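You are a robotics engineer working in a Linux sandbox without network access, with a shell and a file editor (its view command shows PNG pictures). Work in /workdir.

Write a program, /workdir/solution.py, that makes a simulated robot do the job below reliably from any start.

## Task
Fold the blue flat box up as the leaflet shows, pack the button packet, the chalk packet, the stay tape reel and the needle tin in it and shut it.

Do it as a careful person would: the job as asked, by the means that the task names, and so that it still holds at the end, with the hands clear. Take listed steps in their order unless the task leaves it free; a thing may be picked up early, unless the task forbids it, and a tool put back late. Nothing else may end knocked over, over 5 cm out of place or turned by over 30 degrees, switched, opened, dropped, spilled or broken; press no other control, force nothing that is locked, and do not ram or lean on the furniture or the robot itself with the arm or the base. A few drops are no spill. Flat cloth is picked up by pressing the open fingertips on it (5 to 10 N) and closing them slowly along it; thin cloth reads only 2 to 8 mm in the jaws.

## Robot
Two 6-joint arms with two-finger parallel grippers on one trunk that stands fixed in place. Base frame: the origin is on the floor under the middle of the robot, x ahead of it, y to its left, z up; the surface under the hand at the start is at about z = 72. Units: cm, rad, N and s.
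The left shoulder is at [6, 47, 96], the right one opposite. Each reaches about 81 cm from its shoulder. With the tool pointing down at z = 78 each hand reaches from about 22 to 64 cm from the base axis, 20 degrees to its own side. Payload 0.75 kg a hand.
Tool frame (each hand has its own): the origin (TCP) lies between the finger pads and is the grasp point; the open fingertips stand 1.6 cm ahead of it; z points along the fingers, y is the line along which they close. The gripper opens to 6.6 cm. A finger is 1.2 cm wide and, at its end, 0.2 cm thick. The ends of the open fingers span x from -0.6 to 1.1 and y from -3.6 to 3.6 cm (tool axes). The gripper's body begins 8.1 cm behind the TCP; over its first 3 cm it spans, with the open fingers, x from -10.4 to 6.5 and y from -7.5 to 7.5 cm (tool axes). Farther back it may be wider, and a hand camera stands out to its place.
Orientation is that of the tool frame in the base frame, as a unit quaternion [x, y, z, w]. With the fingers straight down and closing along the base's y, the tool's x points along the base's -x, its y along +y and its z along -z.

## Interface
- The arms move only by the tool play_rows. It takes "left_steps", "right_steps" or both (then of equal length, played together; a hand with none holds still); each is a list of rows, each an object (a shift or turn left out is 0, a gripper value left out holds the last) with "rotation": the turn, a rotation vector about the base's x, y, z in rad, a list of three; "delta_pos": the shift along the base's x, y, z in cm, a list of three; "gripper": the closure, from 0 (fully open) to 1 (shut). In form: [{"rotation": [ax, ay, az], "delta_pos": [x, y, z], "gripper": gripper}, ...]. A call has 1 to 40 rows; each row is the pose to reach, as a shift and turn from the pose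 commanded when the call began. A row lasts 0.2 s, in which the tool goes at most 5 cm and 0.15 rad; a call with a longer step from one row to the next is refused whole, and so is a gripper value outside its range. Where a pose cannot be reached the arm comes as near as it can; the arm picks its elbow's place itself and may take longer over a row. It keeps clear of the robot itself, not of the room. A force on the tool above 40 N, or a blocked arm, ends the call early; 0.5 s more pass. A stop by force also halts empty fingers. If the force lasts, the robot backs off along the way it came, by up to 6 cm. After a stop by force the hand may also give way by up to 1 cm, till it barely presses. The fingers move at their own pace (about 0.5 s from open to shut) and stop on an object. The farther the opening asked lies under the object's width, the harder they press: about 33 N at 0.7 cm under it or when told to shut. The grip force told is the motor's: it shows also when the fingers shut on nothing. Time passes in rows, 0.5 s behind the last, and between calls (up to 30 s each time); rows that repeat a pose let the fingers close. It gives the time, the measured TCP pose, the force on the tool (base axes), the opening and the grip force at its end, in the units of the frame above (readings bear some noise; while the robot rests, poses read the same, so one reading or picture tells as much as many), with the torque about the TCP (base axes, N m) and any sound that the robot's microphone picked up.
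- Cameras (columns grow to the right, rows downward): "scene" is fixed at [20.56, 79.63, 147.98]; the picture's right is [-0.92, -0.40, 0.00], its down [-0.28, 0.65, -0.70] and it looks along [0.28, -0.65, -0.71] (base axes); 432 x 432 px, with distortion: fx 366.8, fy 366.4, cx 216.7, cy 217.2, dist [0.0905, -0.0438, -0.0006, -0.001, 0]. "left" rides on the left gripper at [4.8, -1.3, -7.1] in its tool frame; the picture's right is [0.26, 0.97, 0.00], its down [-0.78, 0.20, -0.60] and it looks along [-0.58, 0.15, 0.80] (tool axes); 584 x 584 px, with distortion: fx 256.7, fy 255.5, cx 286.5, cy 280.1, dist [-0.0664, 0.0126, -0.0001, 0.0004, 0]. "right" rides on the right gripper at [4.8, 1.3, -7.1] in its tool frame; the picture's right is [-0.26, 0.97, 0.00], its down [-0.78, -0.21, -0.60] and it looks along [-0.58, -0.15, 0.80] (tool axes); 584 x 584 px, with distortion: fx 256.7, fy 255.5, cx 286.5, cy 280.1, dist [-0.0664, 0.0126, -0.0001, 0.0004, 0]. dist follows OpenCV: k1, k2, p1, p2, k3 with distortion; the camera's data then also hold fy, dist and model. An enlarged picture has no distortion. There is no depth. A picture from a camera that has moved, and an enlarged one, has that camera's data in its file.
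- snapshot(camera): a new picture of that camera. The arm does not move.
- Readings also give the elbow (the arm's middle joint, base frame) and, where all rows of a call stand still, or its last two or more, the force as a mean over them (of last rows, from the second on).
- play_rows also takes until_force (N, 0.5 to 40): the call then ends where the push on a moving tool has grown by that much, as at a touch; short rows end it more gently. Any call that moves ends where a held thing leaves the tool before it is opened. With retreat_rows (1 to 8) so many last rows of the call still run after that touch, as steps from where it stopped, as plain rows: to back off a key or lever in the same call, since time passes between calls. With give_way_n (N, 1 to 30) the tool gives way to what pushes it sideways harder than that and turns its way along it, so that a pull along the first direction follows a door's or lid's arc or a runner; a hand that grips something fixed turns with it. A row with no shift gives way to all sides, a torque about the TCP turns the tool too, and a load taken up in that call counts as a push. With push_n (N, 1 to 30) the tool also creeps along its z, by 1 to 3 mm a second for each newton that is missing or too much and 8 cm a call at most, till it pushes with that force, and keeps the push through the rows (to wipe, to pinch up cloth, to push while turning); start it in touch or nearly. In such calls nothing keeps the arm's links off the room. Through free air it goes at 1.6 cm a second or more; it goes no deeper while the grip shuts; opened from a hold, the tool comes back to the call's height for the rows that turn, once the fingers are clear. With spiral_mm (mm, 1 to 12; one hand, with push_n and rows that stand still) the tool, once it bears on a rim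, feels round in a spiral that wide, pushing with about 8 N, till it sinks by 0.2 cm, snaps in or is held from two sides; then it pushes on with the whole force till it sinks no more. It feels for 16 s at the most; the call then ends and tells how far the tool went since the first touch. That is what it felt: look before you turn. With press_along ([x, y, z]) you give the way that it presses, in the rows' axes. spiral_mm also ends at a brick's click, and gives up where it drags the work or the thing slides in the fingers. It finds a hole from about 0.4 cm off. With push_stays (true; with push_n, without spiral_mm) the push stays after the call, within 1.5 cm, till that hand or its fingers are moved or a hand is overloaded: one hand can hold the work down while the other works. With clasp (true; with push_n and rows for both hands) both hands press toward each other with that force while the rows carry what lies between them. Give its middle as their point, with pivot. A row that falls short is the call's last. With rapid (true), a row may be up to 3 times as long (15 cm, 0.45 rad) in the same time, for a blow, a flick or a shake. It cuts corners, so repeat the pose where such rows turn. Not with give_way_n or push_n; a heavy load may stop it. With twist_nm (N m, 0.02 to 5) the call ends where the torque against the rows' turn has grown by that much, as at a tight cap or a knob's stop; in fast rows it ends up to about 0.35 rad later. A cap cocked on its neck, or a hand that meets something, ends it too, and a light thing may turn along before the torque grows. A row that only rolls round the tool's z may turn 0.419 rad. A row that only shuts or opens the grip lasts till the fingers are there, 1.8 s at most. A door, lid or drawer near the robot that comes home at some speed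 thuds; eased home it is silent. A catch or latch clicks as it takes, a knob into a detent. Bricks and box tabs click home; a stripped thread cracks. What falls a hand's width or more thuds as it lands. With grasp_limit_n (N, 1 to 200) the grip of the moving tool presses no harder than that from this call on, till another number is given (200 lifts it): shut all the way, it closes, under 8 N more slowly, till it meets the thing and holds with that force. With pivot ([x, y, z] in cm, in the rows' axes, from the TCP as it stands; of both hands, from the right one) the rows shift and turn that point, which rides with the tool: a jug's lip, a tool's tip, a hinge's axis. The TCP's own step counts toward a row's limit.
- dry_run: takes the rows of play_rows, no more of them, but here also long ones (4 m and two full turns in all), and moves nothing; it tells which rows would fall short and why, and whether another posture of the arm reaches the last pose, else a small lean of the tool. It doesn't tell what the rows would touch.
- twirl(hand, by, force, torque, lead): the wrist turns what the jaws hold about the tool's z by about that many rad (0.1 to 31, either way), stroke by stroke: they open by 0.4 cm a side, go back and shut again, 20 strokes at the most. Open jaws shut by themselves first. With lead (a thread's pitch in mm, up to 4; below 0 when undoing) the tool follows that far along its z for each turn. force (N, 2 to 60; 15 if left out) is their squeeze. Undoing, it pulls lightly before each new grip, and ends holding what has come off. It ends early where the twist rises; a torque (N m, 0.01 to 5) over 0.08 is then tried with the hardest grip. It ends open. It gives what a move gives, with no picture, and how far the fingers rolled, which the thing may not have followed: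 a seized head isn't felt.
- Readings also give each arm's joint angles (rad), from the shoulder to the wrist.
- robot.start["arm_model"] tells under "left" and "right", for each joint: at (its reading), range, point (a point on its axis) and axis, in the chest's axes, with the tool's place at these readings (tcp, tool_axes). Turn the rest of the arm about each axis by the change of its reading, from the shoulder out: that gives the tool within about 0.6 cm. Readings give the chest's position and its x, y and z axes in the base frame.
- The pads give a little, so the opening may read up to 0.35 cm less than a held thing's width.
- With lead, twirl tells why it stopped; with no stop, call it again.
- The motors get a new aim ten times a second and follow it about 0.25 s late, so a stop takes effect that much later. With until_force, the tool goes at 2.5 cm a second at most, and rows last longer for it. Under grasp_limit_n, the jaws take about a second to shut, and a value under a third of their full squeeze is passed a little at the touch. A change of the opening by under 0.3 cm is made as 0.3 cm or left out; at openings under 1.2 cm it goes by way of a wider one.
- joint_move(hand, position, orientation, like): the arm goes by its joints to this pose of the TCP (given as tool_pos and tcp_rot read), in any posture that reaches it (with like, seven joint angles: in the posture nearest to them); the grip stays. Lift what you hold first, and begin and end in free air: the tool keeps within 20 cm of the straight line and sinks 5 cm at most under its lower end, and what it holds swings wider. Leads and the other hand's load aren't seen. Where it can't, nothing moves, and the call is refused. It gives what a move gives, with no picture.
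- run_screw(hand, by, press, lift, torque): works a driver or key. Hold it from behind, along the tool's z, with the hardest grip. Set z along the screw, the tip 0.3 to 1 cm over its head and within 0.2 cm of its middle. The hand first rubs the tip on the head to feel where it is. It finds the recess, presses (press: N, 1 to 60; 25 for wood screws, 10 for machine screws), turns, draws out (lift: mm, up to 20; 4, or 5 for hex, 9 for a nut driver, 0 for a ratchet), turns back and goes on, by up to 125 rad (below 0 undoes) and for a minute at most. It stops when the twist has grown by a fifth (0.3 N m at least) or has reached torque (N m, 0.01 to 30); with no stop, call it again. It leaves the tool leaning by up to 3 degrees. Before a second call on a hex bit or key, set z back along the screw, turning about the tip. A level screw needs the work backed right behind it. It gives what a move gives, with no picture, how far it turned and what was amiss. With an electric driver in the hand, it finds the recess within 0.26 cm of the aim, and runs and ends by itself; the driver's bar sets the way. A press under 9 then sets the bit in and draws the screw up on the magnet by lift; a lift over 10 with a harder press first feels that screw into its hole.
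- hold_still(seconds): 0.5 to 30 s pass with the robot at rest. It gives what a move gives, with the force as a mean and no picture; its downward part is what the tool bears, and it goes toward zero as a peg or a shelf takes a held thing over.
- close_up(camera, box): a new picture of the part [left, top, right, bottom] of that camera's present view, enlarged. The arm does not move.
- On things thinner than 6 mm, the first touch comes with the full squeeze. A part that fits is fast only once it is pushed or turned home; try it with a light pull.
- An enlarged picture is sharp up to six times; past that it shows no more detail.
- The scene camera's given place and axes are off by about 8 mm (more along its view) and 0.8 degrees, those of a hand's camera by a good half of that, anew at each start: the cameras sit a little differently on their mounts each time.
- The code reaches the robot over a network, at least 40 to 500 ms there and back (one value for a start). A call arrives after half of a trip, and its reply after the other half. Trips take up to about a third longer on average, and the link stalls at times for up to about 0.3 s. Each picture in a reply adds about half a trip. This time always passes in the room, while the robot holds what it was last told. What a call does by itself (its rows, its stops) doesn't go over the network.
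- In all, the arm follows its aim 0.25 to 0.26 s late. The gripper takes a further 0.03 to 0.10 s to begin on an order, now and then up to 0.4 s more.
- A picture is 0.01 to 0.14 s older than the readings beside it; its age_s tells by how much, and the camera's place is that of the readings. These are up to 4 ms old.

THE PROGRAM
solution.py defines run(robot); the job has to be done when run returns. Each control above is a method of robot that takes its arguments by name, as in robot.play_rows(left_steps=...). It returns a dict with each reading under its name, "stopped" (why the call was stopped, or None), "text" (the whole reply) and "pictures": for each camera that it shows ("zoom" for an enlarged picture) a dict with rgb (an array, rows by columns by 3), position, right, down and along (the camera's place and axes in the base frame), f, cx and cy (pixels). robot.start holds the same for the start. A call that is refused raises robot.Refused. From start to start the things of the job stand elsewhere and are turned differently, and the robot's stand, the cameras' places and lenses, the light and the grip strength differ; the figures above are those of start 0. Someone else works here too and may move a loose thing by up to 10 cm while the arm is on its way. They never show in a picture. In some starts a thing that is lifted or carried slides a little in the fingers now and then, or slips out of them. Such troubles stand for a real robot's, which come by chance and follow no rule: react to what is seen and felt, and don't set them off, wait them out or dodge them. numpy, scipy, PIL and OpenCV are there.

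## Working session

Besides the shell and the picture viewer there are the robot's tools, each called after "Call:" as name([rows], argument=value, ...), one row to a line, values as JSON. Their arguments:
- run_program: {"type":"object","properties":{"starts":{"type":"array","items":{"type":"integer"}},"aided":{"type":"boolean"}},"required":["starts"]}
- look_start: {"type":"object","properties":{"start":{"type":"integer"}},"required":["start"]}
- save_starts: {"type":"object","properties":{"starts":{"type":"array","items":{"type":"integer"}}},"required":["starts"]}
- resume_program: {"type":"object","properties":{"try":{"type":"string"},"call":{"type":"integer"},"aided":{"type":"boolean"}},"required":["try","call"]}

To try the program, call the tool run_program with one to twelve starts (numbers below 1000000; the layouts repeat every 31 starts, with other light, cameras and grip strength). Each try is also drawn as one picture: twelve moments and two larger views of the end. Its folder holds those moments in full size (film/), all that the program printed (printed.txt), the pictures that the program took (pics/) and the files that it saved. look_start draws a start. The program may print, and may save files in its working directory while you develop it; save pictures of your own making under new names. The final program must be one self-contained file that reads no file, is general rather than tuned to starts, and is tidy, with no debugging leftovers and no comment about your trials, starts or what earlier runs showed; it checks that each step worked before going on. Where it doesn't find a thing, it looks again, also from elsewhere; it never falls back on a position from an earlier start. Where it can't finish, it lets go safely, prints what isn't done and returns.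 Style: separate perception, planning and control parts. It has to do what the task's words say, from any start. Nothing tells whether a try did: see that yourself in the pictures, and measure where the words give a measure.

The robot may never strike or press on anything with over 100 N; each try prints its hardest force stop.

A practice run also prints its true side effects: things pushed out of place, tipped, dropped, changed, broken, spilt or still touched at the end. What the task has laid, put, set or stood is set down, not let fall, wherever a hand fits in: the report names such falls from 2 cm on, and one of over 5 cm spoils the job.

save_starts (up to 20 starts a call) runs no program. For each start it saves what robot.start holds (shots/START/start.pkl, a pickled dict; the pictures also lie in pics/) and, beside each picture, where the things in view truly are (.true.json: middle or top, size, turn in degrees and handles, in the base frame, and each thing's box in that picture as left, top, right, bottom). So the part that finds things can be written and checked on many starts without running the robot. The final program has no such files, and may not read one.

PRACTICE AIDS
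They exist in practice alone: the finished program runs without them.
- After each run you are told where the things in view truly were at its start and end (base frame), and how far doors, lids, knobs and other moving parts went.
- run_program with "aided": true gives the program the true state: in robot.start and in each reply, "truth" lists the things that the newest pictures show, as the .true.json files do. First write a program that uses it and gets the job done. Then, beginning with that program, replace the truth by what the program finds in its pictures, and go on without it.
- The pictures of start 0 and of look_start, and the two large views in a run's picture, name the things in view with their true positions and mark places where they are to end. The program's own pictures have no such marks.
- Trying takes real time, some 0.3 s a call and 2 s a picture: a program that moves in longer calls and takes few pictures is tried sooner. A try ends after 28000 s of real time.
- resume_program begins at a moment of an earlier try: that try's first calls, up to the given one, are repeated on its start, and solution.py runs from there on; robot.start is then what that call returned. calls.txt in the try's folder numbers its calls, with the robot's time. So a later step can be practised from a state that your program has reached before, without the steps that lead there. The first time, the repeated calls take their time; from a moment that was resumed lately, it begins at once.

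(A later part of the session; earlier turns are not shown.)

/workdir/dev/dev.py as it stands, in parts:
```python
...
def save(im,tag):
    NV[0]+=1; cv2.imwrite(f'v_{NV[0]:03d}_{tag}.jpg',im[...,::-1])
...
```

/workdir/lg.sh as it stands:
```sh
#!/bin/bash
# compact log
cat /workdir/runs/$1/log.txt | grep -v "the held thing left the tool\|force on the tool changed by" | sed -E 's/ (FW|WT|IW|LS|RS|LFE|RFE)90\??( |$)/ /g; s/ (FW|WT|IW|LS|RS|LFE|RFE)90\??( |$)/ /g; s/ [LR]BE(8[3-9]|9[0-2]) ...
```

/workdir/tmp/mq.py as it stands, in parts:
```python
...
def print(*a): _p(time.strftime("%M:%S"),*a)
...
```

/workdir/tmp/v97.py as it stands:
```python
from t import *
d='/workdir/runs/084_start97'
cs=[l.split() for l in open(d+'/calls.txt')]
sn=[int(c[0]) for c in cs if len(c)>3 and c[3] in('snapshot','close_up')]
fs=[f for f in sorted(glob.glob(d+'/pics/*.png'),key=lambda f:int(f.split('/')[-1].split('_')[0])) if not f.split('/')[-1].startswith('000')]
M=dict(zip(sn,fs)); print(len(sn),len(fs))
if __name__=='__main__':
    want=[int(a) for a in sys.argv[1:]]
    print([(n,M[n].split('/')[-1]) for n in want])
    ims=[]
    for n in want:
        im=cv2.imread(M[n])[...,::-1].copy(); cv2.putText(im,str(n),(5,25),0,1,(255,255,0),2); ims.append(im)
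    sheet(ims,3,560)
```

Call:
run_program(starts=[20,21,22,23], aided=false)

```text
start 20: the program ran to its end; ended at 1851 s after 891 calls; force stops 1, the hardest at 49 N; side effects: none; picture: runs/088_start20/film.png
truly, at the start (base frame, cm): blue flat box middle [33.4, 28.0, 72.1], turned 3.0 degrees; button packet middle [34.9, -8.3, 73.6], turned 86.0 degrees; blue flat box inside top [33.4, 28.1, 72.3], turned 3.0 degrees; chalk packet middle [26.9, 0.9, 73.6], turned 86.0 degrees; stay tape reel middle [35.5, 0.3, 73.6], turned 86.0 degrees; needle tin middle [26.3, -7.6, 73.6], turned 86.0 degrees; blue flat box front wall middle [34.0, 18.2, 72.1], turned to -0.0 degrees (shut 90.0, open 0.0); blue flat box right side middle [44.9, 28.7, 72.1], turned to 0.0 degrees (shut 90.0, open 0.0); blue flat box wall top middle [34.1, 15.5, 72.1], turned to -0.0 degrees (shut 90.0, open 0.0); blue flat box right front ear middle [45.5, 18.7, 72.1], turned to -0.0 degrees (shut 90.0, open 0.0); blue flat box back wall middle [32.8, 37.7, 72.1], turned to -0.0 degrees (shut 90.0, open 0.0); blue flat box inner wall middle [34.3, 12.9, 72.1], turned to 0.0 degrees (shut 90.0, open 0.0); blue flat box left side middle [21.9, 27.3, 72.1], turned to 0.0 degrees (shut 90.0, open 0.0); blue flat box right back ear middle [44.3, 38.4, 72.1], turned to 0.0 degrees (shut 90.0, open 0.0); blue flat box left front ear middle [22.5, 17.3, 72.1], turned to -0.0 degrees (shut 90.0, open 0.0); blue flat box left back ear middle [21.3, 37.0, 72.1], turned to 0.0 degrees (shut 90.0, open 0.0)
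truly, at the end (base frame, cm): blue flat box middle [42.9, 15.1, 72.1], turned 145.0 degrees; blue flat box inside top [42.8, 15.0, 72.3], turned 145.0 degrees; chalk packet middle [43.4, 9.4, 73.1], turned 52.0 degrees; stay tape reel middle [40.9, 19.3, 73.1], turned -128.0 degrees; work basket middle [54.5, -33.0, 76.5], turned 0.0 degrees; beige shorts middle [56.6, -32.4, 75.7], its own corners (two of the hem, then the upper outer ends) [[57.6, -27.8, 72.5], [44.6, -28.7, 72.5], [44.8, -39.2, 73.0], [59.6, -41.7, 72.6]], the middle of its top edge [49.0, -34.4, 72.5], 18% lying open; blue flat box right front ear middle [41.9, 24.5, 74.5], turned to 89.6 degrees (shut 90.0, open 0.0); blue flat box right side middle [35.4, 20.4, 74.5], turned to 89.5 degrees (shut 90.0, open 0.0); blue flat box right lid wing middle [35.6, 19.7, 74.9], turned to 94.5 degrees (shut 90.0, open 0.0)
truly, parts that move: blue flat box front wall turns from 90 (shut) to 0 (open) degrees: -0 at the start, -0 to 90.9 on the way, 89.4 at the end; blue flat box right side turns from 90 (shut) to 0 (open) degrees: 0 at the start, 0 to 139.9 on the way, 89.5 at the end; blue flat box wall top turns from 90 (shut) to 0 (open) degrees: -0 at the start, -0 to 97.7 on the way, 86 at the end; blue flat box right front ear turns from 90 (shut) to 0 (open) degrees: -0 at the start, -7.8 to 149.6 on the way, 89.6 at the end; blue flat box back wall turns from 90 (shut) to 0 (open) degrees: -0 at the start, -1.3 to 90.6 on the way, 87.4 at the end; blue flat box inner wall turns from 90 (shut) to 0 (open) degrees: 0 at the start, -0.9 to 107 on the way, 93.1 at the end; blue flat box left side turns from 90 (shut) to 0 (open) degrees: 0 at the start, 0 to 140.5 on the way, 89.5 at the end; blue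 flat box right back ear turns from 90 (shut) to 0 (open) degrees: 0 at the start, -8.1 to 149.2 on the way, 89.4 at the end
The box is folded, packed and shut.

start 21: the program ran to its end; ended at 2408 s after 1213 calls; force stops 0; side effects: none; picture: runs/088_start21/film.png
truly, at the start (base frame, cm): blue flat box middle [38.4, 33.6, 72.1], turned -4.0 degrees; button packet middle [47.8, -8.1, 73.6], turned 58.0 degrees; blue flat box inside top [38.5, 33.8, 72.3], turned -4.0 degrees; chalk packet middle [45.0, 3.7, 73.6], turned 58.0 degrees; stay tape reel middle [52.3, -0.8, 73.6], turned 58.0 degrees; needle tin middle [40.5, -3.6, 73.6], turned 58.0 degrees; trimmings board middle [46.4, -2.2, 72.4], turned 58.0 degrees; blue flat box front wall middle [37.7, 23.9, 72.1], turned to -0.0 degrees (shut 90.0, open 0.0); blue flat box left side middle [27.0, 34.5, 72.1], turned to 0.0 degrees (shut 90.0, open 0.0); blue flat box left front ear middle [26.2, 24.5, 72.1], turned to -0.0 degrees (shut 90.0, open 0.0); blue flat box wall top middle [37.5, 21.2, 72.1], turned to -0.0 degrees (shut 90.0, open 0.0); blue flat box inner wall middle [37.3, 18.5, 72.1], turned to 0.0 degrees (shut 90.0, open 0.0); blue flat box back wall middle [39.2, 43.4, 72.1], turned to -0.0 degrees (shut 90.0, open 0.0); blue flat box left back ear middle [27.7, 44.1, 72.1], turned to 0.0 degrees (shut 90.0, open 0.0); blue flat box right side middle [49.9, 32.8, 72.1], turned to 0.0 degrees (shut 90.0, open 0.0); blue flat box right front ear middle [49.2, 22.8, 72.1], turned to -0.0 degrees (shut 90.0, open 0.0)
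truly, at the end (base frame, cm): blue flat box middle [28.6, 8.1, 72.1], turned 3.0 degrees; blue flat box inside top [28.6, 8.3, 72.3], turned 3.0 degrees; work basket middle [59.5, -33.0, 76.5], turned 0.0 degrees; beige shorts middle [61.6, -32.4, 75.7], its own corners (two of the hem, then the upper outer ends) [[62.6, -27.8, 72.5], [49.6, -28.7, 72.5], [49.8, -39.2, 73.0], [64.6, -41.7, 72.6]], the middle of its top edge [54.0, -34.4, 72.5], 18% lying open
truly, parts that move: blue flat box front wall turns from 90 (shut) to 0 (open) degrees: -0 at the start, -0 to 92.2 on the way, 89.4 at the end; blue flat box left side turns from 90 (shut) to 0 (open) degrees: 0 at the start, 0 to 140.2 on the way, 89.4 at the end; blue flat box left front ear turns from 90 (shut) to 0 (open) degrees: -0 at the start, -8.5 to 145.2 on the way, 89.6 at the end; blue flat box wall top turns from 90 (shut) to 0 (open) degrees: -0 at the start, -0.1 to 97.5 on the way, 89.6 at the end; blue flat box inner wall turns from 90 (shut) to 0 (open) degrees: 0 at the start, -6 to 108 on the way, 89.5 at the end; blue flat box back wall turns from 90 (shut) to 0 (open) degrees: -0 at the start, -1.4 to 90.5 on the way, 87.3 at the end; blue flat box left back ear turns from 90 (shut) to 0 (open) degrees: 0 at the start, -8.8 to 151.1 on the way, 89.4 at the end; blue flat box right side turns from 90 (shut) to 0 (open) degrees: 0 at the start, 0 to 140.3 on the way, 89.2 at the end
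The box is folded, packed and shut.

start 22: the program ran to its end; ended at 1892 s after 1003 calls; force stops 0; side effects: none; picture: runs/088_start22/film.png
truly, at the start (base frame, cm): blue flat box middle [38.2, 23.4, 72.1], turned -79.0 degrees; button packet middle [48.8, -7.5, 73.6], turned 143.0 degrees; blue flat box inside top [38.4, 23.4, 72.3], turned -79.0 degrees; chalk packet middle [36.8, -9.2, 73.6], turned 143.0 degrees; stay tape reel middle [42.0, -2.4, 73.6], turned 143.0 degrees; needle tin middle [43.7, -14.4, 73.6], turned 143.0 degrees; blue flat box back wall middle [47.8, 25.3, 72.1], turned to -0.0 degrees (shut 90.0, open 0.0); blue flat box right side middle [40.4, 12.1, 72.1], turned to 0.0 degrees (shut 90.0, open 0.0); blue flat box front wall middle [28.6, 21.6, 72.1], turned to -0.0 degrees (shut 90.0, open 0.0); blue flat box right back ear middle [50.0, 14.0, 72.1], turned to 0.0 degrees (shut 90.0, open 0.0); blue flat box wall top middle [26.0, 21.0, 72.1], turned to -0.0 degrees (shut 90.0, open 0.0); blue flat box left side middle [36.1, 34.7, 72.1], turned to 0.0 degrees (shut 90.0, open 0.0); blue flat box right front ear middle [30.6, 10.2, 72.1], turned to -0.0 degrees (shut 90.0, open 0.0); blue flat box inner wall middle [23.4, 20.5, 72.1], turned to 0.0 degrees (shut 90.0, open 0.0); blue flat box left back ear middle [45.6, 36.5, 72.1], turned to 0.0 degrees (shut 90.0, open 0.0); blue flat box left front ear middle [26.2, 32.8, 72.1], turned to -0.0 degrees (shut 90.0, open 0.0)
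truly, at the end (base frame, cm): blue flat box middle [30.0, 10.6, 72.1], turned 2.0 degrees; button packet middle [34.0, 9.0, 73.1], turned -178.0 degrees; blue flat box inside top [30.0, 10.8, 72.3], turned 2.0 degrees; chalk packet middle [26.0, 14.2, 73.1], turned -87.0 degrees; stay tape reel middle [33.7, 14.2, 73.1], turned 115.0 degrees; needle tin middle [26.1, 8.5, 73.1], turned 145.0 degrees; work basket middle [54.5, -43.0, 76.5], turned 0.0 degrees; beige shorts middle [56.6, -42.3, 75.7], its own corners (two of the hem, then the upper outer ends) [[57.6, -37.8, 72.5], [44.6, -38.7, 72.5], [44.8, -49.1, 73.0], [59.6, -51.7, 72.6]], the middle of its top edge [49.0, -44.4, 72.5], 18% lying open; blue flat box back wall middle [29.7, 18.1, 74.5], turned to 87.3 degrees (shut 90.0, open 0.0)
truly, parts that move: blue flat box back wall turns from 90 (shut) to 0 (open) degrees: -0 at the start, -2.1 to 90.5 on the way, 87.3 at the end; blue flat box right side turns from 90 (shut) to 0 (open) degrees: 0 at the start, 0 to 140.3 on the way, 89.3 at the end; blue flat box front wall turns from 90 (shut) to 0 (open) degrees: -0 at the start, -0 to 92.4 on the way, 89.4 at the end; blue flat box right back ear turns from 90 (shut) to 0 (open) degrees: 0 at the start, -8.9 to 150.4 on the way, 89.4 at the end; blue flat box wall top turns from 90 (shut) to 0 (open) degrees: -0 at the start, -0.1 to 97.6 on the way, 88.3 at the end; blue flat box left side turns from 90 (shut) to 0 (open) degrees: 0 at the start, 0 to 139.6 on the way, 89.3 at the end; blue flat box right front ear turns from 90 (shut) to 0 (open) degrees: -0 at the start, -8.6 to 148.2 on the way, 89.6 at the end; blue flat box inner wall turns from 90 (shut) to 0 (open) degrees: 0 at the start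, -4.8 to 108.4 on the way, 90.9 at the end
The box is folded, packed and shut.

start 23: the program ran to its end; ended at 1755 s after 877 calls; force stops 3, the hardest at 52 N; side effects: none; picture: runs/088_start23/film.png
truly, at the start (base frame, cm): blue flat box middle [35.6, 14.9, 72.1], turned -69.0 degrees; button packet middle [33.0, -17.6, 73.6], turned -166.0 degrees; blue flat box inside top [35.8, 14.9, 72.3], turned -69.0 degrees; chalk packet middle [26.6, -28.0, 73.6], turned -166.0 degrees; stay tape reel middle [24.6, -19.6, 73.6], turned -166.0 degrees; needle tin middle [35.0, -26.0, 73.6], turned -166.0 degrees; trimmings board middle [29.8, -22.8, 72.4], turned -166.0 degrees; blue flat box front wall middle [26.5, 11.4, 72.1], turned to -0.0 degrees (shut 90.0, open 0.0); blue flat box right side middle [39.7, 4.1, 72.1], turned to 0.0 degrees (shut 90.0, open 0.0); blue flat box wall top middle [24.0, 10.5, 72.1], turned to -0.0 degrees (shut 90.0, open 0.0); blue flat box right front ear middle [30.4, 0.6, 72.1], turned to -0.0 degrees (shut 90.0, open 0.0); blue flat box inner wall middle [21.5, 9.5, 72.1], turned to 0.0 degrees (shut 90.0, open 0.0); blue flat box back wall middle [44.8, 18.3, 72.1], turned to -0.0 degrees (shut 90.0, open 0.0); blue flat box left side middle [31.6, 25.6, 72.1], turned to 0.0 degrees (shut 90.0, open 0.0); blue flat box right back ear middle [48.8, 7.5, 72.1], turned to 0.0 degrees (shut 90.0, open 0.0); blue flat box left front ear middle [22.2, 22.1, 72.1], turned to -0.0 degrees (shut 90.0, open 0.0)
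truly, at the end (base frame, cm): blue flat box middle [33.1, 47.0, 72.2], turned -155.0 degrees; button packet middle [33.0, -17.6, 73.6], turned -166.0 degrees; blue flat box inside top [33.1, 46.8, 72.3], turned -155.0 degrees; chalk packet middle [26.6, -28.0, 73.6], turned -166.0 degrees; stay tape reel middle [24.6, -19.6, 73.6], turned -166.0 degrees; needle tin middle [35.0, -26.0, 73.6], turned -166.0 degrees; blue flat box inner wall middle [29.1, 55.4, 78.7], turned to 15.6 degrees (shut 90.0, open 0.0); blue flat box wall top middle [28.7, 56.3, 76.2], turned to 45.7 degrees (shut 90.0, open 0.0); blue flat box left front ear middle [36.0, 56.3, 74.9], turned to 87.9 degrees (shut 90.0, open 0.0); blue flat box front wall middle [29.3, 55.0, 74.0], turned to 52.2 degrees (shut 90.0, open 0.0); blue flat box left side middle [41.6, 51.0, 74.5], turned to 82.3 degrees (shut 90.0, open 0.0); blue flat box right front ear middle [24.1, 50.6, 74.8], turned to 90.0 degrees (shut 90.0, open 0.0); blue flat box left back ear middle [42.4, 43.2, 74.8], turned to 83.6 degrees (shut 90.0, open 0.0); blue flat box right side middle [24.5, 43.0, 74.5], turned to 82.8 degrees (shut 90.0, open 0.0); blue flat box right back ear middle [30.0, 37.5, 74.8], turned to 85.0 degrees (shut 90.0, open 0.0); blue flat box back wall middle [37.2, 38.1, 72.2], turned to -0.1 degrees (shut 90.0, open 0.0)
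truly, parts that move: blue flat box front wall turns from 90 (shut) to 0 (open) degrees: -0 at the start, -0.3 to 92.8 on the way, 52.2 at the end; blue flat box right side turns from 90 (shut) to 0 (open) degrees: 0 at the start, 0 to 140.5 on the way, 82.8 at the end; blue flat box wall top turns from 90 (shut) to 0 (open) degrees: -0 at the start, -0 to 107.1 on the way, 45.7 at the end; blue flat box right front ear turns from 90 (shut) to 0 (open) degrees: -0 at the start, -9.2 to 152.6 on the way, 90 at the end; blue flat box inner wall turns from 90 (shut) to 0 (open) degrees: 0 at the start, -5.5 to 36.3 on the way, 15.6 at the end; blue flat box back wall turns from 90 (shut) to 0 (open) degrees: -0 at the start, -1.5 to 2.5 on the way, -0.1 at the end; blue flat box left side turns from 90 (shut) to 0 (open) degrees: 0 at the start, 0 to 140.2 on the way, 82.3 at the end; blue flat box right back ear turns from 90 (shut) to 0 (open) degrees: 0 at the start, -9.5 to 151.3 on the way, 85 at the end
Stopped, because the inner wall would not go where it should.
Not done: folding the box up with both tabs home, packing the button packet, packing the needle tin, packing the chalk packet, packing the stay tape reel, shutting the lid flush.
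```

```bash
cd /workdir; ls runs | tail -5; cmp solution.py bak/final_087.py && echo same; python3 - <<'E'
from PIL import Image
import glob
W=Image.new('RGB',(1500,1000))
for i,s in enumerate((20,21,22)):
    im=Image.open(f'runs/088_start{s}/film.png').convert('RGB'); print(im.size)
    w,h=im.size
    W.paste(im.crop((0,h-w//2,w//2,h)).resize((500,500)),(i*500,0)); W.paste(im.crop((w//2,h-w//2,w,h)).resize((500,500)),(i*500,500))
W.save('tmp/s.png')
E
sed -n 380,880p runs/088_start23/calls.txt | awk '{k=$4; if(k==p){n++} else {if(p!="")printf "%s%s@%s ", substr(p,1,2), (n>1?n:""), s; p=k;n=1;s=$1}} END{print ""}'
```

```text
086_start98
088_start20
088_start21
088_start22
088_start23
same
(1280, 1000)
(1280, 1000)
(1280, 1000)
pl3@380 jo@383 sn@384 jo@385 sn@386 jo@387 sn@388 pl13@389 jo@402 sn@403 jo@404 sn@405 jo@406 sn@407 pl29@408 jo@437 sn@438 jo@439 sn@440 jo@441 sn@442 jo@443 sn@444 jo@445 sn@446 jo@447 sn@448 jo@449 cl@450 jo@451 sn@452 pl10@453 jo@463 sn@464 jo@465 sn@466 jo@467 sn@468 pl33@469 jo@502 sn@503 jo@504 sn@505 jo@506 sn@507 pl31@508 jo@539 sn@540 jo@541 sn@542 jo@543 sn@544 pl10@545 jo@555 sn@556 jo@557 sn@558 jo@559 sn@560 pl10@561 jo@571 sn@572 jo@573 sn@574 jo@575 sn@576 pl10@577 ho@587 pl5@588 jo@593 sn@594 jo@595 sn@596 jo@597 sn@598 pl26@599 jo@625 sn@626 jo@627 sn@628 jo@629 sn@630 pl29@631 jo@660 sn@661 jo@662 sn@663 jo2@664 sn@666 pl24@667 jo@691 sn@692 jo@693 sn@694 jo2@695 sn@697 pl29@698 jo@727 sn@728 jo@729 sn@730 jo@731 sn@732 pl22@733 jo@755 sn@756 jo@757 sn@758 jo@759 sn@760 pl10@761 jo@771 sn@772 jo@773 sn@774 jo@775 sn@776 pl12@777 ho@789 pl5@790 jo@795 sn@796 jo@797 sn@798 jo@799 sn@800 pl8@801 jo@809 sn@810 jo@811 sn@812 jo@813 sn@814 pl12@815 ho@827 pl5@828 jo@833 sn@834 jo@835 sn@836 pl6@837 jo@843 sn@844 jo@845 sn@846 jo@847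 sn@848 jo@849 cl@850 pl6@851 jo2@857 sn@859 jo@860 sn@861 pl6@862 jo@868 sn@869 jo@870 sn@871 
```

View /workdir/tmp/s.png

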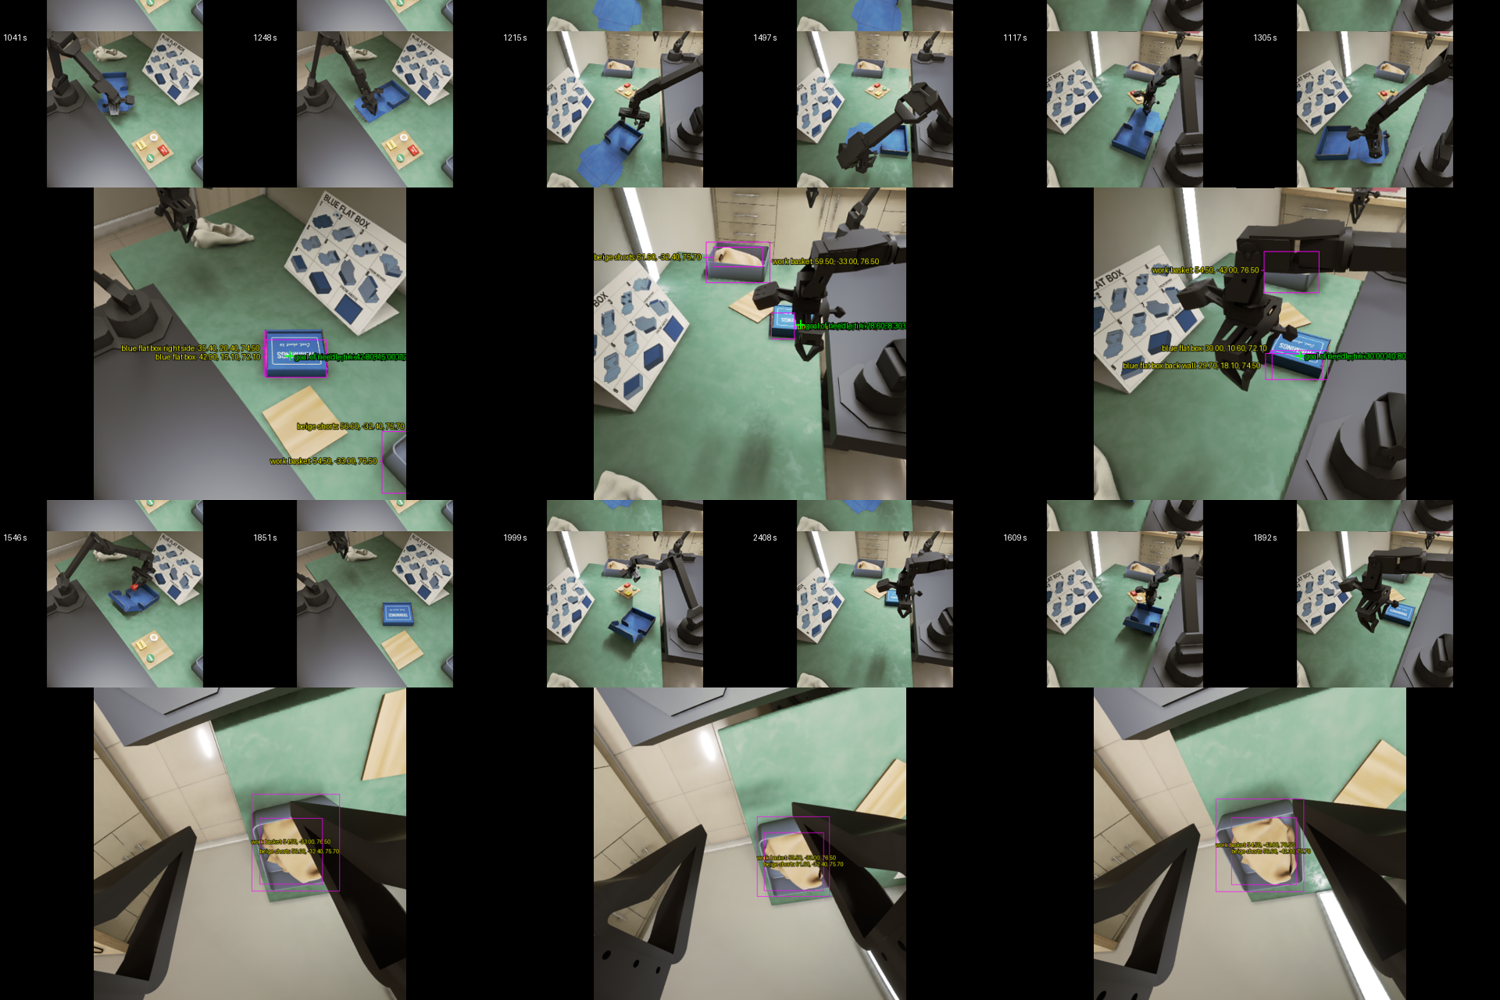

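Call:
save_starts(starts=[23])

```text
shots/23: start.pkl, pics/000_scene.true.json, pics/000_right.true.json, pics/000_left.true.json
```

```bash
cd /workdir && sed -i 's/084_start97/088_start23/; s/sheet(ims,3,560)/sheet(ims,5,340)/' tmp/v97.py && cd tmp && python3 v97.py 405 407 438 440 468 503 507 540 598 626 630 661 666 692 728 >/dev/null; cd ..; for r in "408 437" "469 502" "508 539" "599 625" "631 660" "667 691" "698 727" "733 755" "801 809"; do set -- $r; sed -n "$(($1-1)),$(($2-1))p" runs/088_start23/calls.txt | awk -v a=$1 'NR==1{t=$2; printf "%s: ",a; next}{printf "%.1f ",$2-t; t=$2} END{print ""}'; done; echo ref; sed -n "417,443p" runs/086_start98/calls.txt | awk 'NR==1{t=$2; next}{printf "%.1f ",$2-t; t=$2} END{print ""}'; sed -n "517,547p" runs/086_start98/calls.txt | awk 'NR==1{t=$2; next}{printf "%.1f ",$2-t; t=$2} END{print ""}';  ./lg.sh 086_start97 190 | awk '/^m16/{f=1} /^m17/{exit} f' | sed -E 's/ M \[[^]]*\]//' | cut -c1-120 | sed -n '6,22p'
```

```text
408: 1.9 1.2 1.2 1.6 1.6 2.6 2.6 1.2 1.2 1.2 1.2 1.4 2.0 2.0 2.2 2.4 2.8 2.4 2.6 3.0 2.1 2.0 2.0 1.8 1.4 1.2 1.4 1.2 2.0 
469: 2.1 1.1 1.3 1.6 1.6 3.4 1.2 1.2 1.2 1.2 1.2 1.4 2.0 2.0 2.2 2.4 2.8 2.4 2.6 3.0 2.0 2.0 2.0 1.8 1.4 1.6 1.6 1.6 1.4 1.2 2.0 1.2 2.0 
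508: 2.1 1.2 1.2 1.6 1.6 2.9 2.6 1.2 1.2 1.2 1.4 1.2 1.2 1.4 2.0 2.5 2.2 2.5 2.7 2.5 2.6 3.0 2.0 2.0 2.0 1.8 1.4 1.2 1.2 1.4 2.0 
599: 2.1 1.2 1.6 1.6 3.8 1.2 1.2 1.2 1.2 1.2 1.4 2.0 2.0 2.2 2.4 2.8 2.5 2.6 3.0 2.0 2.0 1.5 1.2 1.2 1.2 1.8 
631: 2.1 1.2 1.2 1.7 1.5 2.5 1.2 1.2 1.2 1.2 1.2 1.4 2.0 2.0 2.2 2.4 2.8 2.4 2.6 3.0 2.0 2.0 2.0 1.8 1.4 1.2 1.2 1.2 2.0 
667: 2.3 1.2 1.6 1.6 2.5 1.2 1.2 1.2 1.2 1.2 1.4 2.0 2.0 2.4 2.3 2.9 2.4 2.6 3.0 1.2 1.2 1.2 1.2 1.6 
698: 2.0 1.2 1.7 1.6 2.4 1.1 1.2 1.2 1.2 1.2 1.2 1.4 2.0 2.0 2.2 2.4 2.8 2.4 2.7 3.0 2.0 2.1 2.0 1.8 1.4 1.2 1.2 1.4 2.0 
733: 2.1 1.2 1.6 1.6 2.0 1.8 1.2 1.2 1.2 1.2 1.2 1.2 1.4 2.0 2.0 2.2 2.4 2.8 1.2 1.2 1.4 1.8 
801: 2.1 1.2 1.6 1.6 1.2 1.2 1.4 1.6 
ref
1.7 1.1 1.4 1.4 3.7 1.0 1.1 1.0 1.3 2.3 1.9 2.0 2.3 2.6 2.2 2.5 2.8 1.9 1.8 1.9 2.1 1.3 1.0 1.1 1.0 1.9 
2.0 1.1 1.0 1.5 1.4 3.6 1.1 1.0 1.1 1.2 1.8 1.9 2.0 2.3 2.6 2.3 2.4 2.9 1.8 1.9 1.8 1.7 1.3 1.2 2.0 1.5 2.0 1.5 1.3 1.6 
  #403 l play/lead tip [ 0.3  -4.78  5.79] el 17 B [0.95 0.19]0 F [ 3. -2.  5.] w 0.18 | FW=81 WT=75 IW=7
  #404 l press/lead tip [ 0.29 -4.84  5.7 ] el 16 B [0.95 0.19]0 F [ 2. -2.  8.] w 0.18 | FW=80 WT=77 IW=7
  #405 l press/lead tip [ 0.3  -4.83  5.55] el 16 B [0.95 0.19]0 F [-0. -1. 13.] w 0.2 | FW=80 WT=80 IW=6
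  #406 l play/lead tip [ 0.26 -3.82  5.43] el 17 B [0.95 0.19]0 F [ 3. -6. 14.] w 0.23 | FW=91 WT=77 IW=-0
  #407 l play/roll tip [ 0.28 -3.08  3.81] el 22 B [0.94 0.5 ]0 F [-2. -1.  4.] w 1.68 | FW=91 WT=86 IW=11
  #408 l play/roll tip [ 0.35 -2.46  3.92] el 46 B [0.96 0.6 ]0 F [-2.  2. -1.] w 2.81 | FW=88 WT=86 IW=7
  #409 l play/roll tip [ 0.2  -2.37  4.22] el 70 B [0.84 0.53]0 F [-2.  3. -0.] w 3.11 | FW=84 WT=92 IW=8
  #410 l play/roll tip [ 0.18 -2.26  4.89] el 79 B [0.84 0.53]0 F [-3.  1.  2.] w 3.1 | FW=85 WT=95 IW=9
  #411 l play/roll tip [ 0.19 -3.86  4.57] el 83 B [ 0.88 -0.1 ]0 F [-1.  0.  3.] w 0.0 | FW=88 WT=92 IW=7
  #412 l play/roll tip [ 0.4  -4.    4.39] el 62 B [ 1.07 -0.15]0 F [ 4. -2.  4.] w 0.0 | FW=87 WT=95 IW=8
  #413 l play/roll tip [ 0.18 -4.62  4.51] el 64 B [ 0.92 -0.32]0 F [-3.  4. -2.] w 2.75 | FW=90 WT=96 IW=9
  #414 l play/roll tip [ 0.18 -6.61  4.98] el 74 B [ 0.87 -0.93]0 F [-3.  2. -1.] w 6.15 | FW=86 WT=96 IW=8
  #415 l play/roll tip [ 0.15 -6.73  4.07] el 88 B [ 0.87 -0.93]0 F [-0. -0.  3.] w 6.14 | FW=86 WT=95 IW=8
  #416 l play/roll tip [-0.09 -6.19  3.15] el 84 B [ 0.67 -0.87]0 F [-0.  0.  5.] w 4.87 | FW=87 WT=96 IW=16
  #418 l play/roll tip [ 0.37 -5.75  2.29] el 88 B [1.17 0.23]0 F [ 3. -1.  3.] w 3.3 | FW=88 WT=97 IW=40
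  #420 l play/roll tip [ 0.12 -5.78  1.24] el 90 B [1.06 0.58]0 F [ 2. -0.  5.] w 2.58 | FW=89 WT=98 IW=58
  #421 l play/clamp tip [ 0.12 -5.9   1.23] el 90 B [1.08 0.67]0 F [ 4.  2. 13.] w 1.9 | FW=89 WT=85 IW=79
```

View /workdir/tmp/s.png

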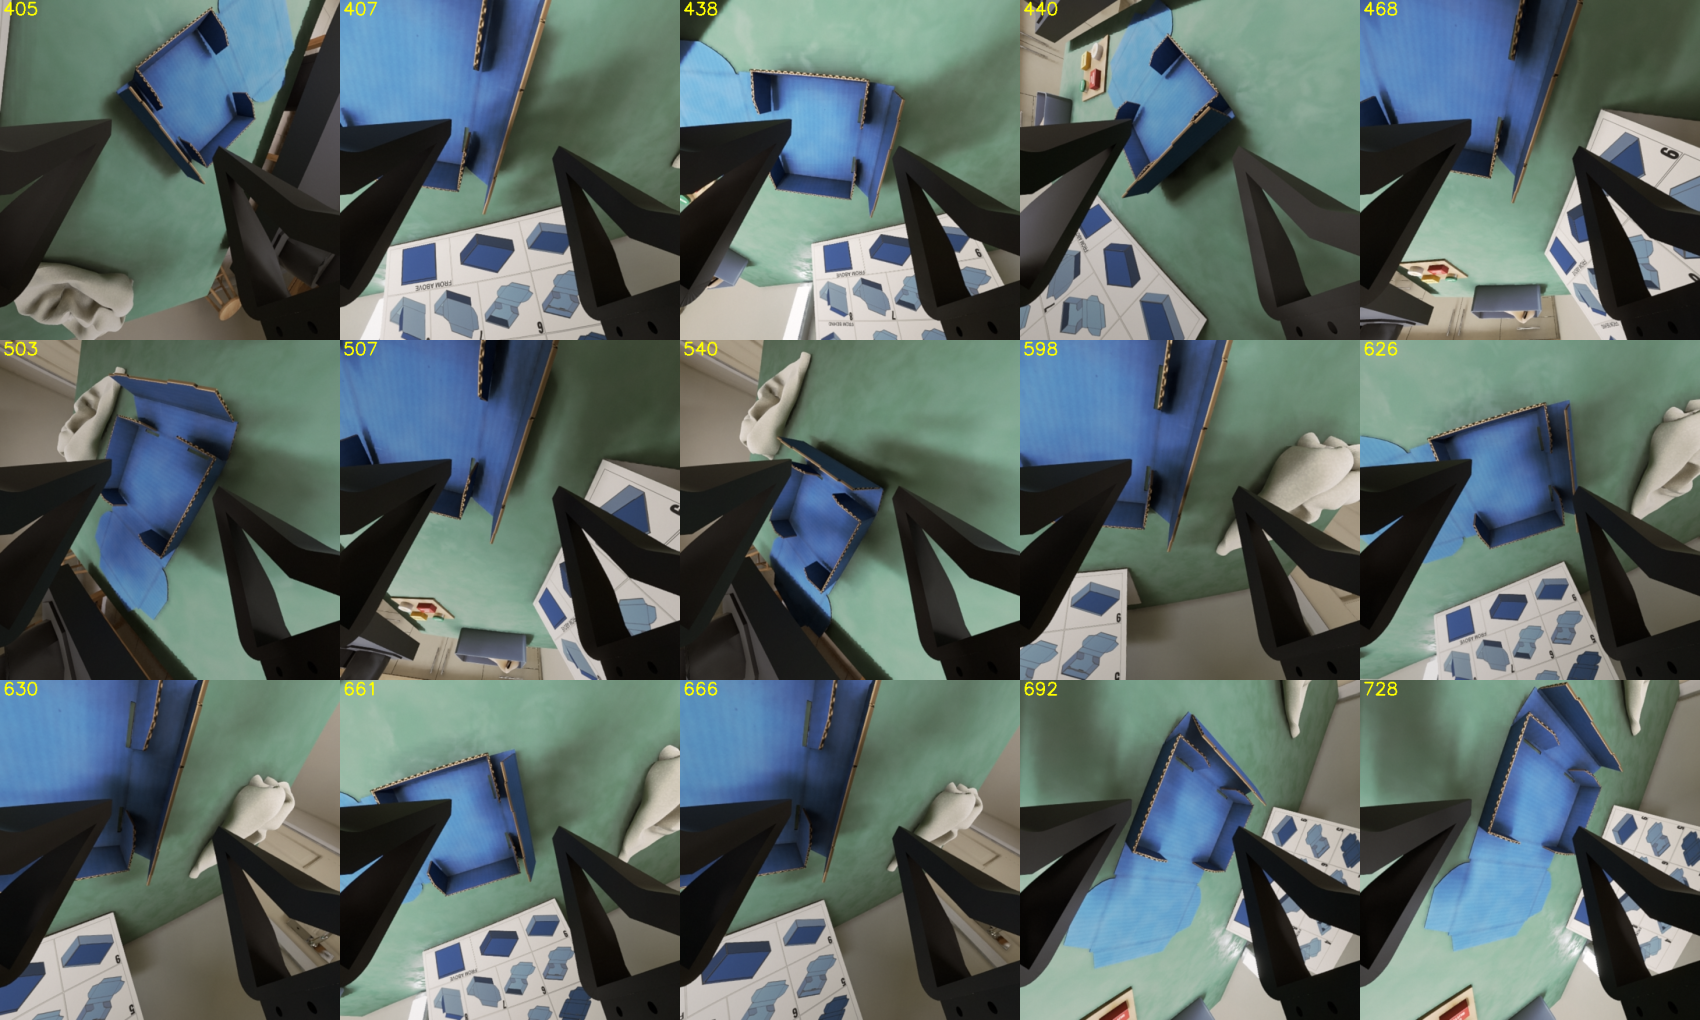

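```bash
cd /workdir && nproc; ls runs | cut -d_ -f1 | uniq -c | awk '$1>2' | tr '\n' ';'; echo; for d in runs/088_* runs/080_*; do echo $d $(stat -c %y $d/solution.py | cut -c12-19) $(stat -c %y $(ls -tr $d/pics/*.png | head -1) | cut -c12-19) $(stat -c %y $(ls -t $d/pics/*.png | head -1) | cut -c12-19) $(wc -l < $d/calls.txt) $(grep -o "real [0-9]*" $d/log.txt 2>/dev/null); done; for r in 083_start64 083_start74; do ./lg.sh $r 190 | grep "play/roll\|^m.*roll" | sed -E 's/ M \[[^]]*\]//; s/ l play\/roll//' | cut -c1-105 | awk '/^m/{print substr($0,1,60); n=0; next} {n++} n>=4 && n<=9'; done
```

```text
2
      3 012;      3 025;      6 050;      4 080;      4 082;      4 088;
runs/088_start20 09:11:12 00:00:00 00:00:00 891
runs/088_start21 09:11:15 00:00:00 00:00:00 1213
runs/088_start22 09:11:13 00:00:00 00:00:00 1003
runs/088_start23 09:11:16 00:00:00 00:00:00 877
runs/080_start63 20:09:12 00:00:00 00:00:00 1151 real 3579
runs/080_start71 20:09:12 00:00:00 00:00:00 658 real 2124
runs/080_start74 20:09:12 00:00:00 00:00:00 878 real 2787
runs/080_start79 20:09:11 00:00:00 00:00:00 908 real 2866
  #452 tip [ 0.12 -1.69  4.89] el 78 B [-0.11  0.37]0 F [2. 1. 1.] w 3.05 | FW=88 WT=91 IW=9
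  #453 tip [-0.11 -3.32  4.49] el 83 B [-0.29 -0.1 ]0 F [2. 1. 1.] w 0.0 | FW=87 WT=93 IW=8
  #454 tip [-0.12 -3.41  4.45] el 62 B [-0.33 -0.24]0 F [-4. -2.  3.] w 0.0 | FW=87 WT=93 IW=8
  #455 tip [ 0.2  -3.9   4.59] el 63 B [-0.17 -0.49]0 F [2. 3. 1.] w 2.77 | FW=80 WT=89 IW=6
  #456 tip [ 0.01 -6.05  4.97] el 74 B [-0.22 -0.41]0 F [ 4.  2. -2.] w 6.22 | FW=58 WT=67 IW=3
  #457 tip [ 0.1  -5.83  4.06] el 87 B [-0.27  1.79]0 F [0. 0. 2.] w 6.22 | FW=42 WT=55 IW=2
m19 #436 roll IW e(0,0.69) MISHAP:clamp/roll v2:0.74 (37.3,4
  #486 tip [ 0.09 -1.62  4.89] el 78 B [0.45 0.71]0 F [ 3.  1. -0.] w 3.08 | FW=88 WT=92 IW=8
  #487 tip [ 0.1  -3.32  4.53] el 83 B [0.51 0.04]0 F [1. 0. 3.] w 0.0 | FW=88 WT=92 IW=8
  #488 tip [-0.22 -3.34  4.39] el 62 B [ 0.26 -0.12]0 F [-3. -2.  4.] w 0.0 | FW=88 WT=93 IW=8
  #489 tip [ 0.03 -4.07  4.48] el 64 B [ 0.38 -0.51]0 F [ 3.  3. -1.] w 2.83 | FW=89 WT=96 IW=8
  #490 tip [-0.05 -6.04  5.01] el 74 B [ 0.47 -0.46]0 F [ 3.  1. -2.] w 6.24 | FW=58 WT=66 IW=2
  #491 tip [ 0.03 -5.98  3.91] el 88 B [0.49 1.79]0 F [ 2.  1. -1.] w 6.24 | FW=40 WT=56 IW=2
m20 #470 roll IW e(0,0.61) MISHAP:clamp/roll v2:0.63 (40.4,4
  #521 tip [-0.02 -1.55  4.7 ] el 79 B [0.03 0.76]0 F [3. 1. 1.] w 3.05 | FW=87 WT=95 IW=9
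  #522 tip [ 0.04 -3.3   4.47] el 83 B [ 0.09 -0.14]0 F [3. 1. 0.] w 0.0 | FW=86 WT=94 IW=8
  #523 tip [-0.02 -3.44  4.65] el 62 B [-0.03 -0.32]0 F [-4. -2.  4.] w 0.0 | FW=86 WT=92 IW=7
  #524 tip [ 0.08 -4.02  4.44] el 63 B [ 0.07 -0.5 ]0 F [ 2.  4. -1.] w 2.83 | FW=89 WT=96 IW=9
  #525 tip [-0.02 -6.01  5.01] el 74 B [ 0.02 -0.41]0 F [ 3.  2. -1.] w 6.22 | FW=59 WT=66 IW=2
  #526 tip [-0.04 -6.1   3.82] el 88 B [0.05 1.7 ]0 F [ 4.  1. -2.] w 6.22 | FW=39 WT=57 IW=2
m21 #504 roll IW e(0,0.44) MISHAP:clamp/roll v6:0.57 (42.9,5
  #564 tip [-0.   -1.63  4.88] el 79 B [0.32 0.38]0 F [ 3.  1. -1.] w 3.11 | FW=87 WT=93 IW=8
  #565 tip [ 0.17 -3.22  4.6 ] el 82 B [ 0.49 -0.33]0 F [2. 2. 2.] w 0.0 | FW=87 WT=92 IW=7
  #566 tip [-0.02 -3.57  4.47] el 61 B [ 0.32 -0.65]0 F [-1. -3.  4.] w 0.0 | FW=86 WT=93 IW=8
  #567 tip [-0.14 -3.99  4.5 ] el 64 B [ 0.25 -1.14]0 F [3. 5. 0.] w 2.77 | FW=79 WT=91 IW=7
  #568 tip [ 0.09 -6.02  5.02] el 74 B [ 0.34 -1.1 ]0 F [ 4.  2. -0.] w 6.24 | FW=59 WT=76 IW=4
  #569 tip [ 0.11 -6.04  4.6 ] el 88 B [ 0.34 -1.1 ]0 F [-2. -2. 17.] w 6.27 | FW=50 WT=108 IW=6
m22 #547 roll IW e(0,0.24) MISHAP:play/roll v4:0.64 (43.5,51
  #619 tip [ 0.11 -1.54  4.98] el 78 B [-0.01  1.42]0 F [2. 2. 7.] w 3.0 | FW=81 WT=94 IW=10
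  #620 tip [ 0.09 -3.19  4.63] el 83 B [-0.03  1.28]0 F [-0.  3.  8.] w 0.0 | FW=81 WT=94 IW=12
  #621 tip [ 0.09 -3.26  4.51] el 62 B [-0.05  1.14]0 F [-0.  1.  9.] w 0.0 | FW=81 WT=92 IW=16
  #622 tip [ 0.   -4.21  4.53] el 63 B [0.01 1.06]0 F [4. 3. 3.] w 2.83 | FW=83 WT=86 IW=31
  #623 tip [-0.22 -5.98  4.79] el 74 B [-0.21  0.52]0 F [2. 3. 1.] w 6.24 | FW=83 WT=88 IW=25
  #624 tip [-0.1  -6.09  3.98] el 88 B [-0.15  0.44]0 F [0. 1. 2.] w 6.24 | FW=82 WT=89 IW=23
m24 #600 roll IW e(0,0.73) v2:0.81 (33.4,42.2,-38)[0.3,-0.4,
  #486 tip [ 0.06 -1.6   4.83] el 79 B [-0.2   1.18]0 F [3. 1. 2.] w 3.11 | FW=89 WT=92 IW=8
  #487 tip [ 0.09 -3.28  4.53] el 82 B [-0.17  0.82]0 F [3. 1. 2.] w 0.0 | FW=88 WT=93 IW=8
  #488 tip [-0.19 -3.63  4.64] el 62 B [-0.41  0.49]0 F [-4. -2.  4.] w 0.0 | FW=88 WT=92 IW=7
  #489 tip [ 0.03 -3.87  4.44] el 63 B [-0.26  0.61]0 F [ 3.  4. -1.] w 2.76 | FW=90 WT=97 IW=10
  #490 tip [ 0.04 -5.76  4.99] el 74 B [-0.16  0.18]0 F [ 4.  2. -2.] w 6.24 | FW=87 WT=96 IW=8
  #491 tip [-0.01 -6.08  3.85] el 88 B [-0.23  0.12]0 F [3. 1. 1.] w 6.24 | FW=87 WT=96 IW=10
m20 #471 roll IW e(0,0.49) v2:0.91 (40.0,39.5,-40)[0.1,0.1,0
```

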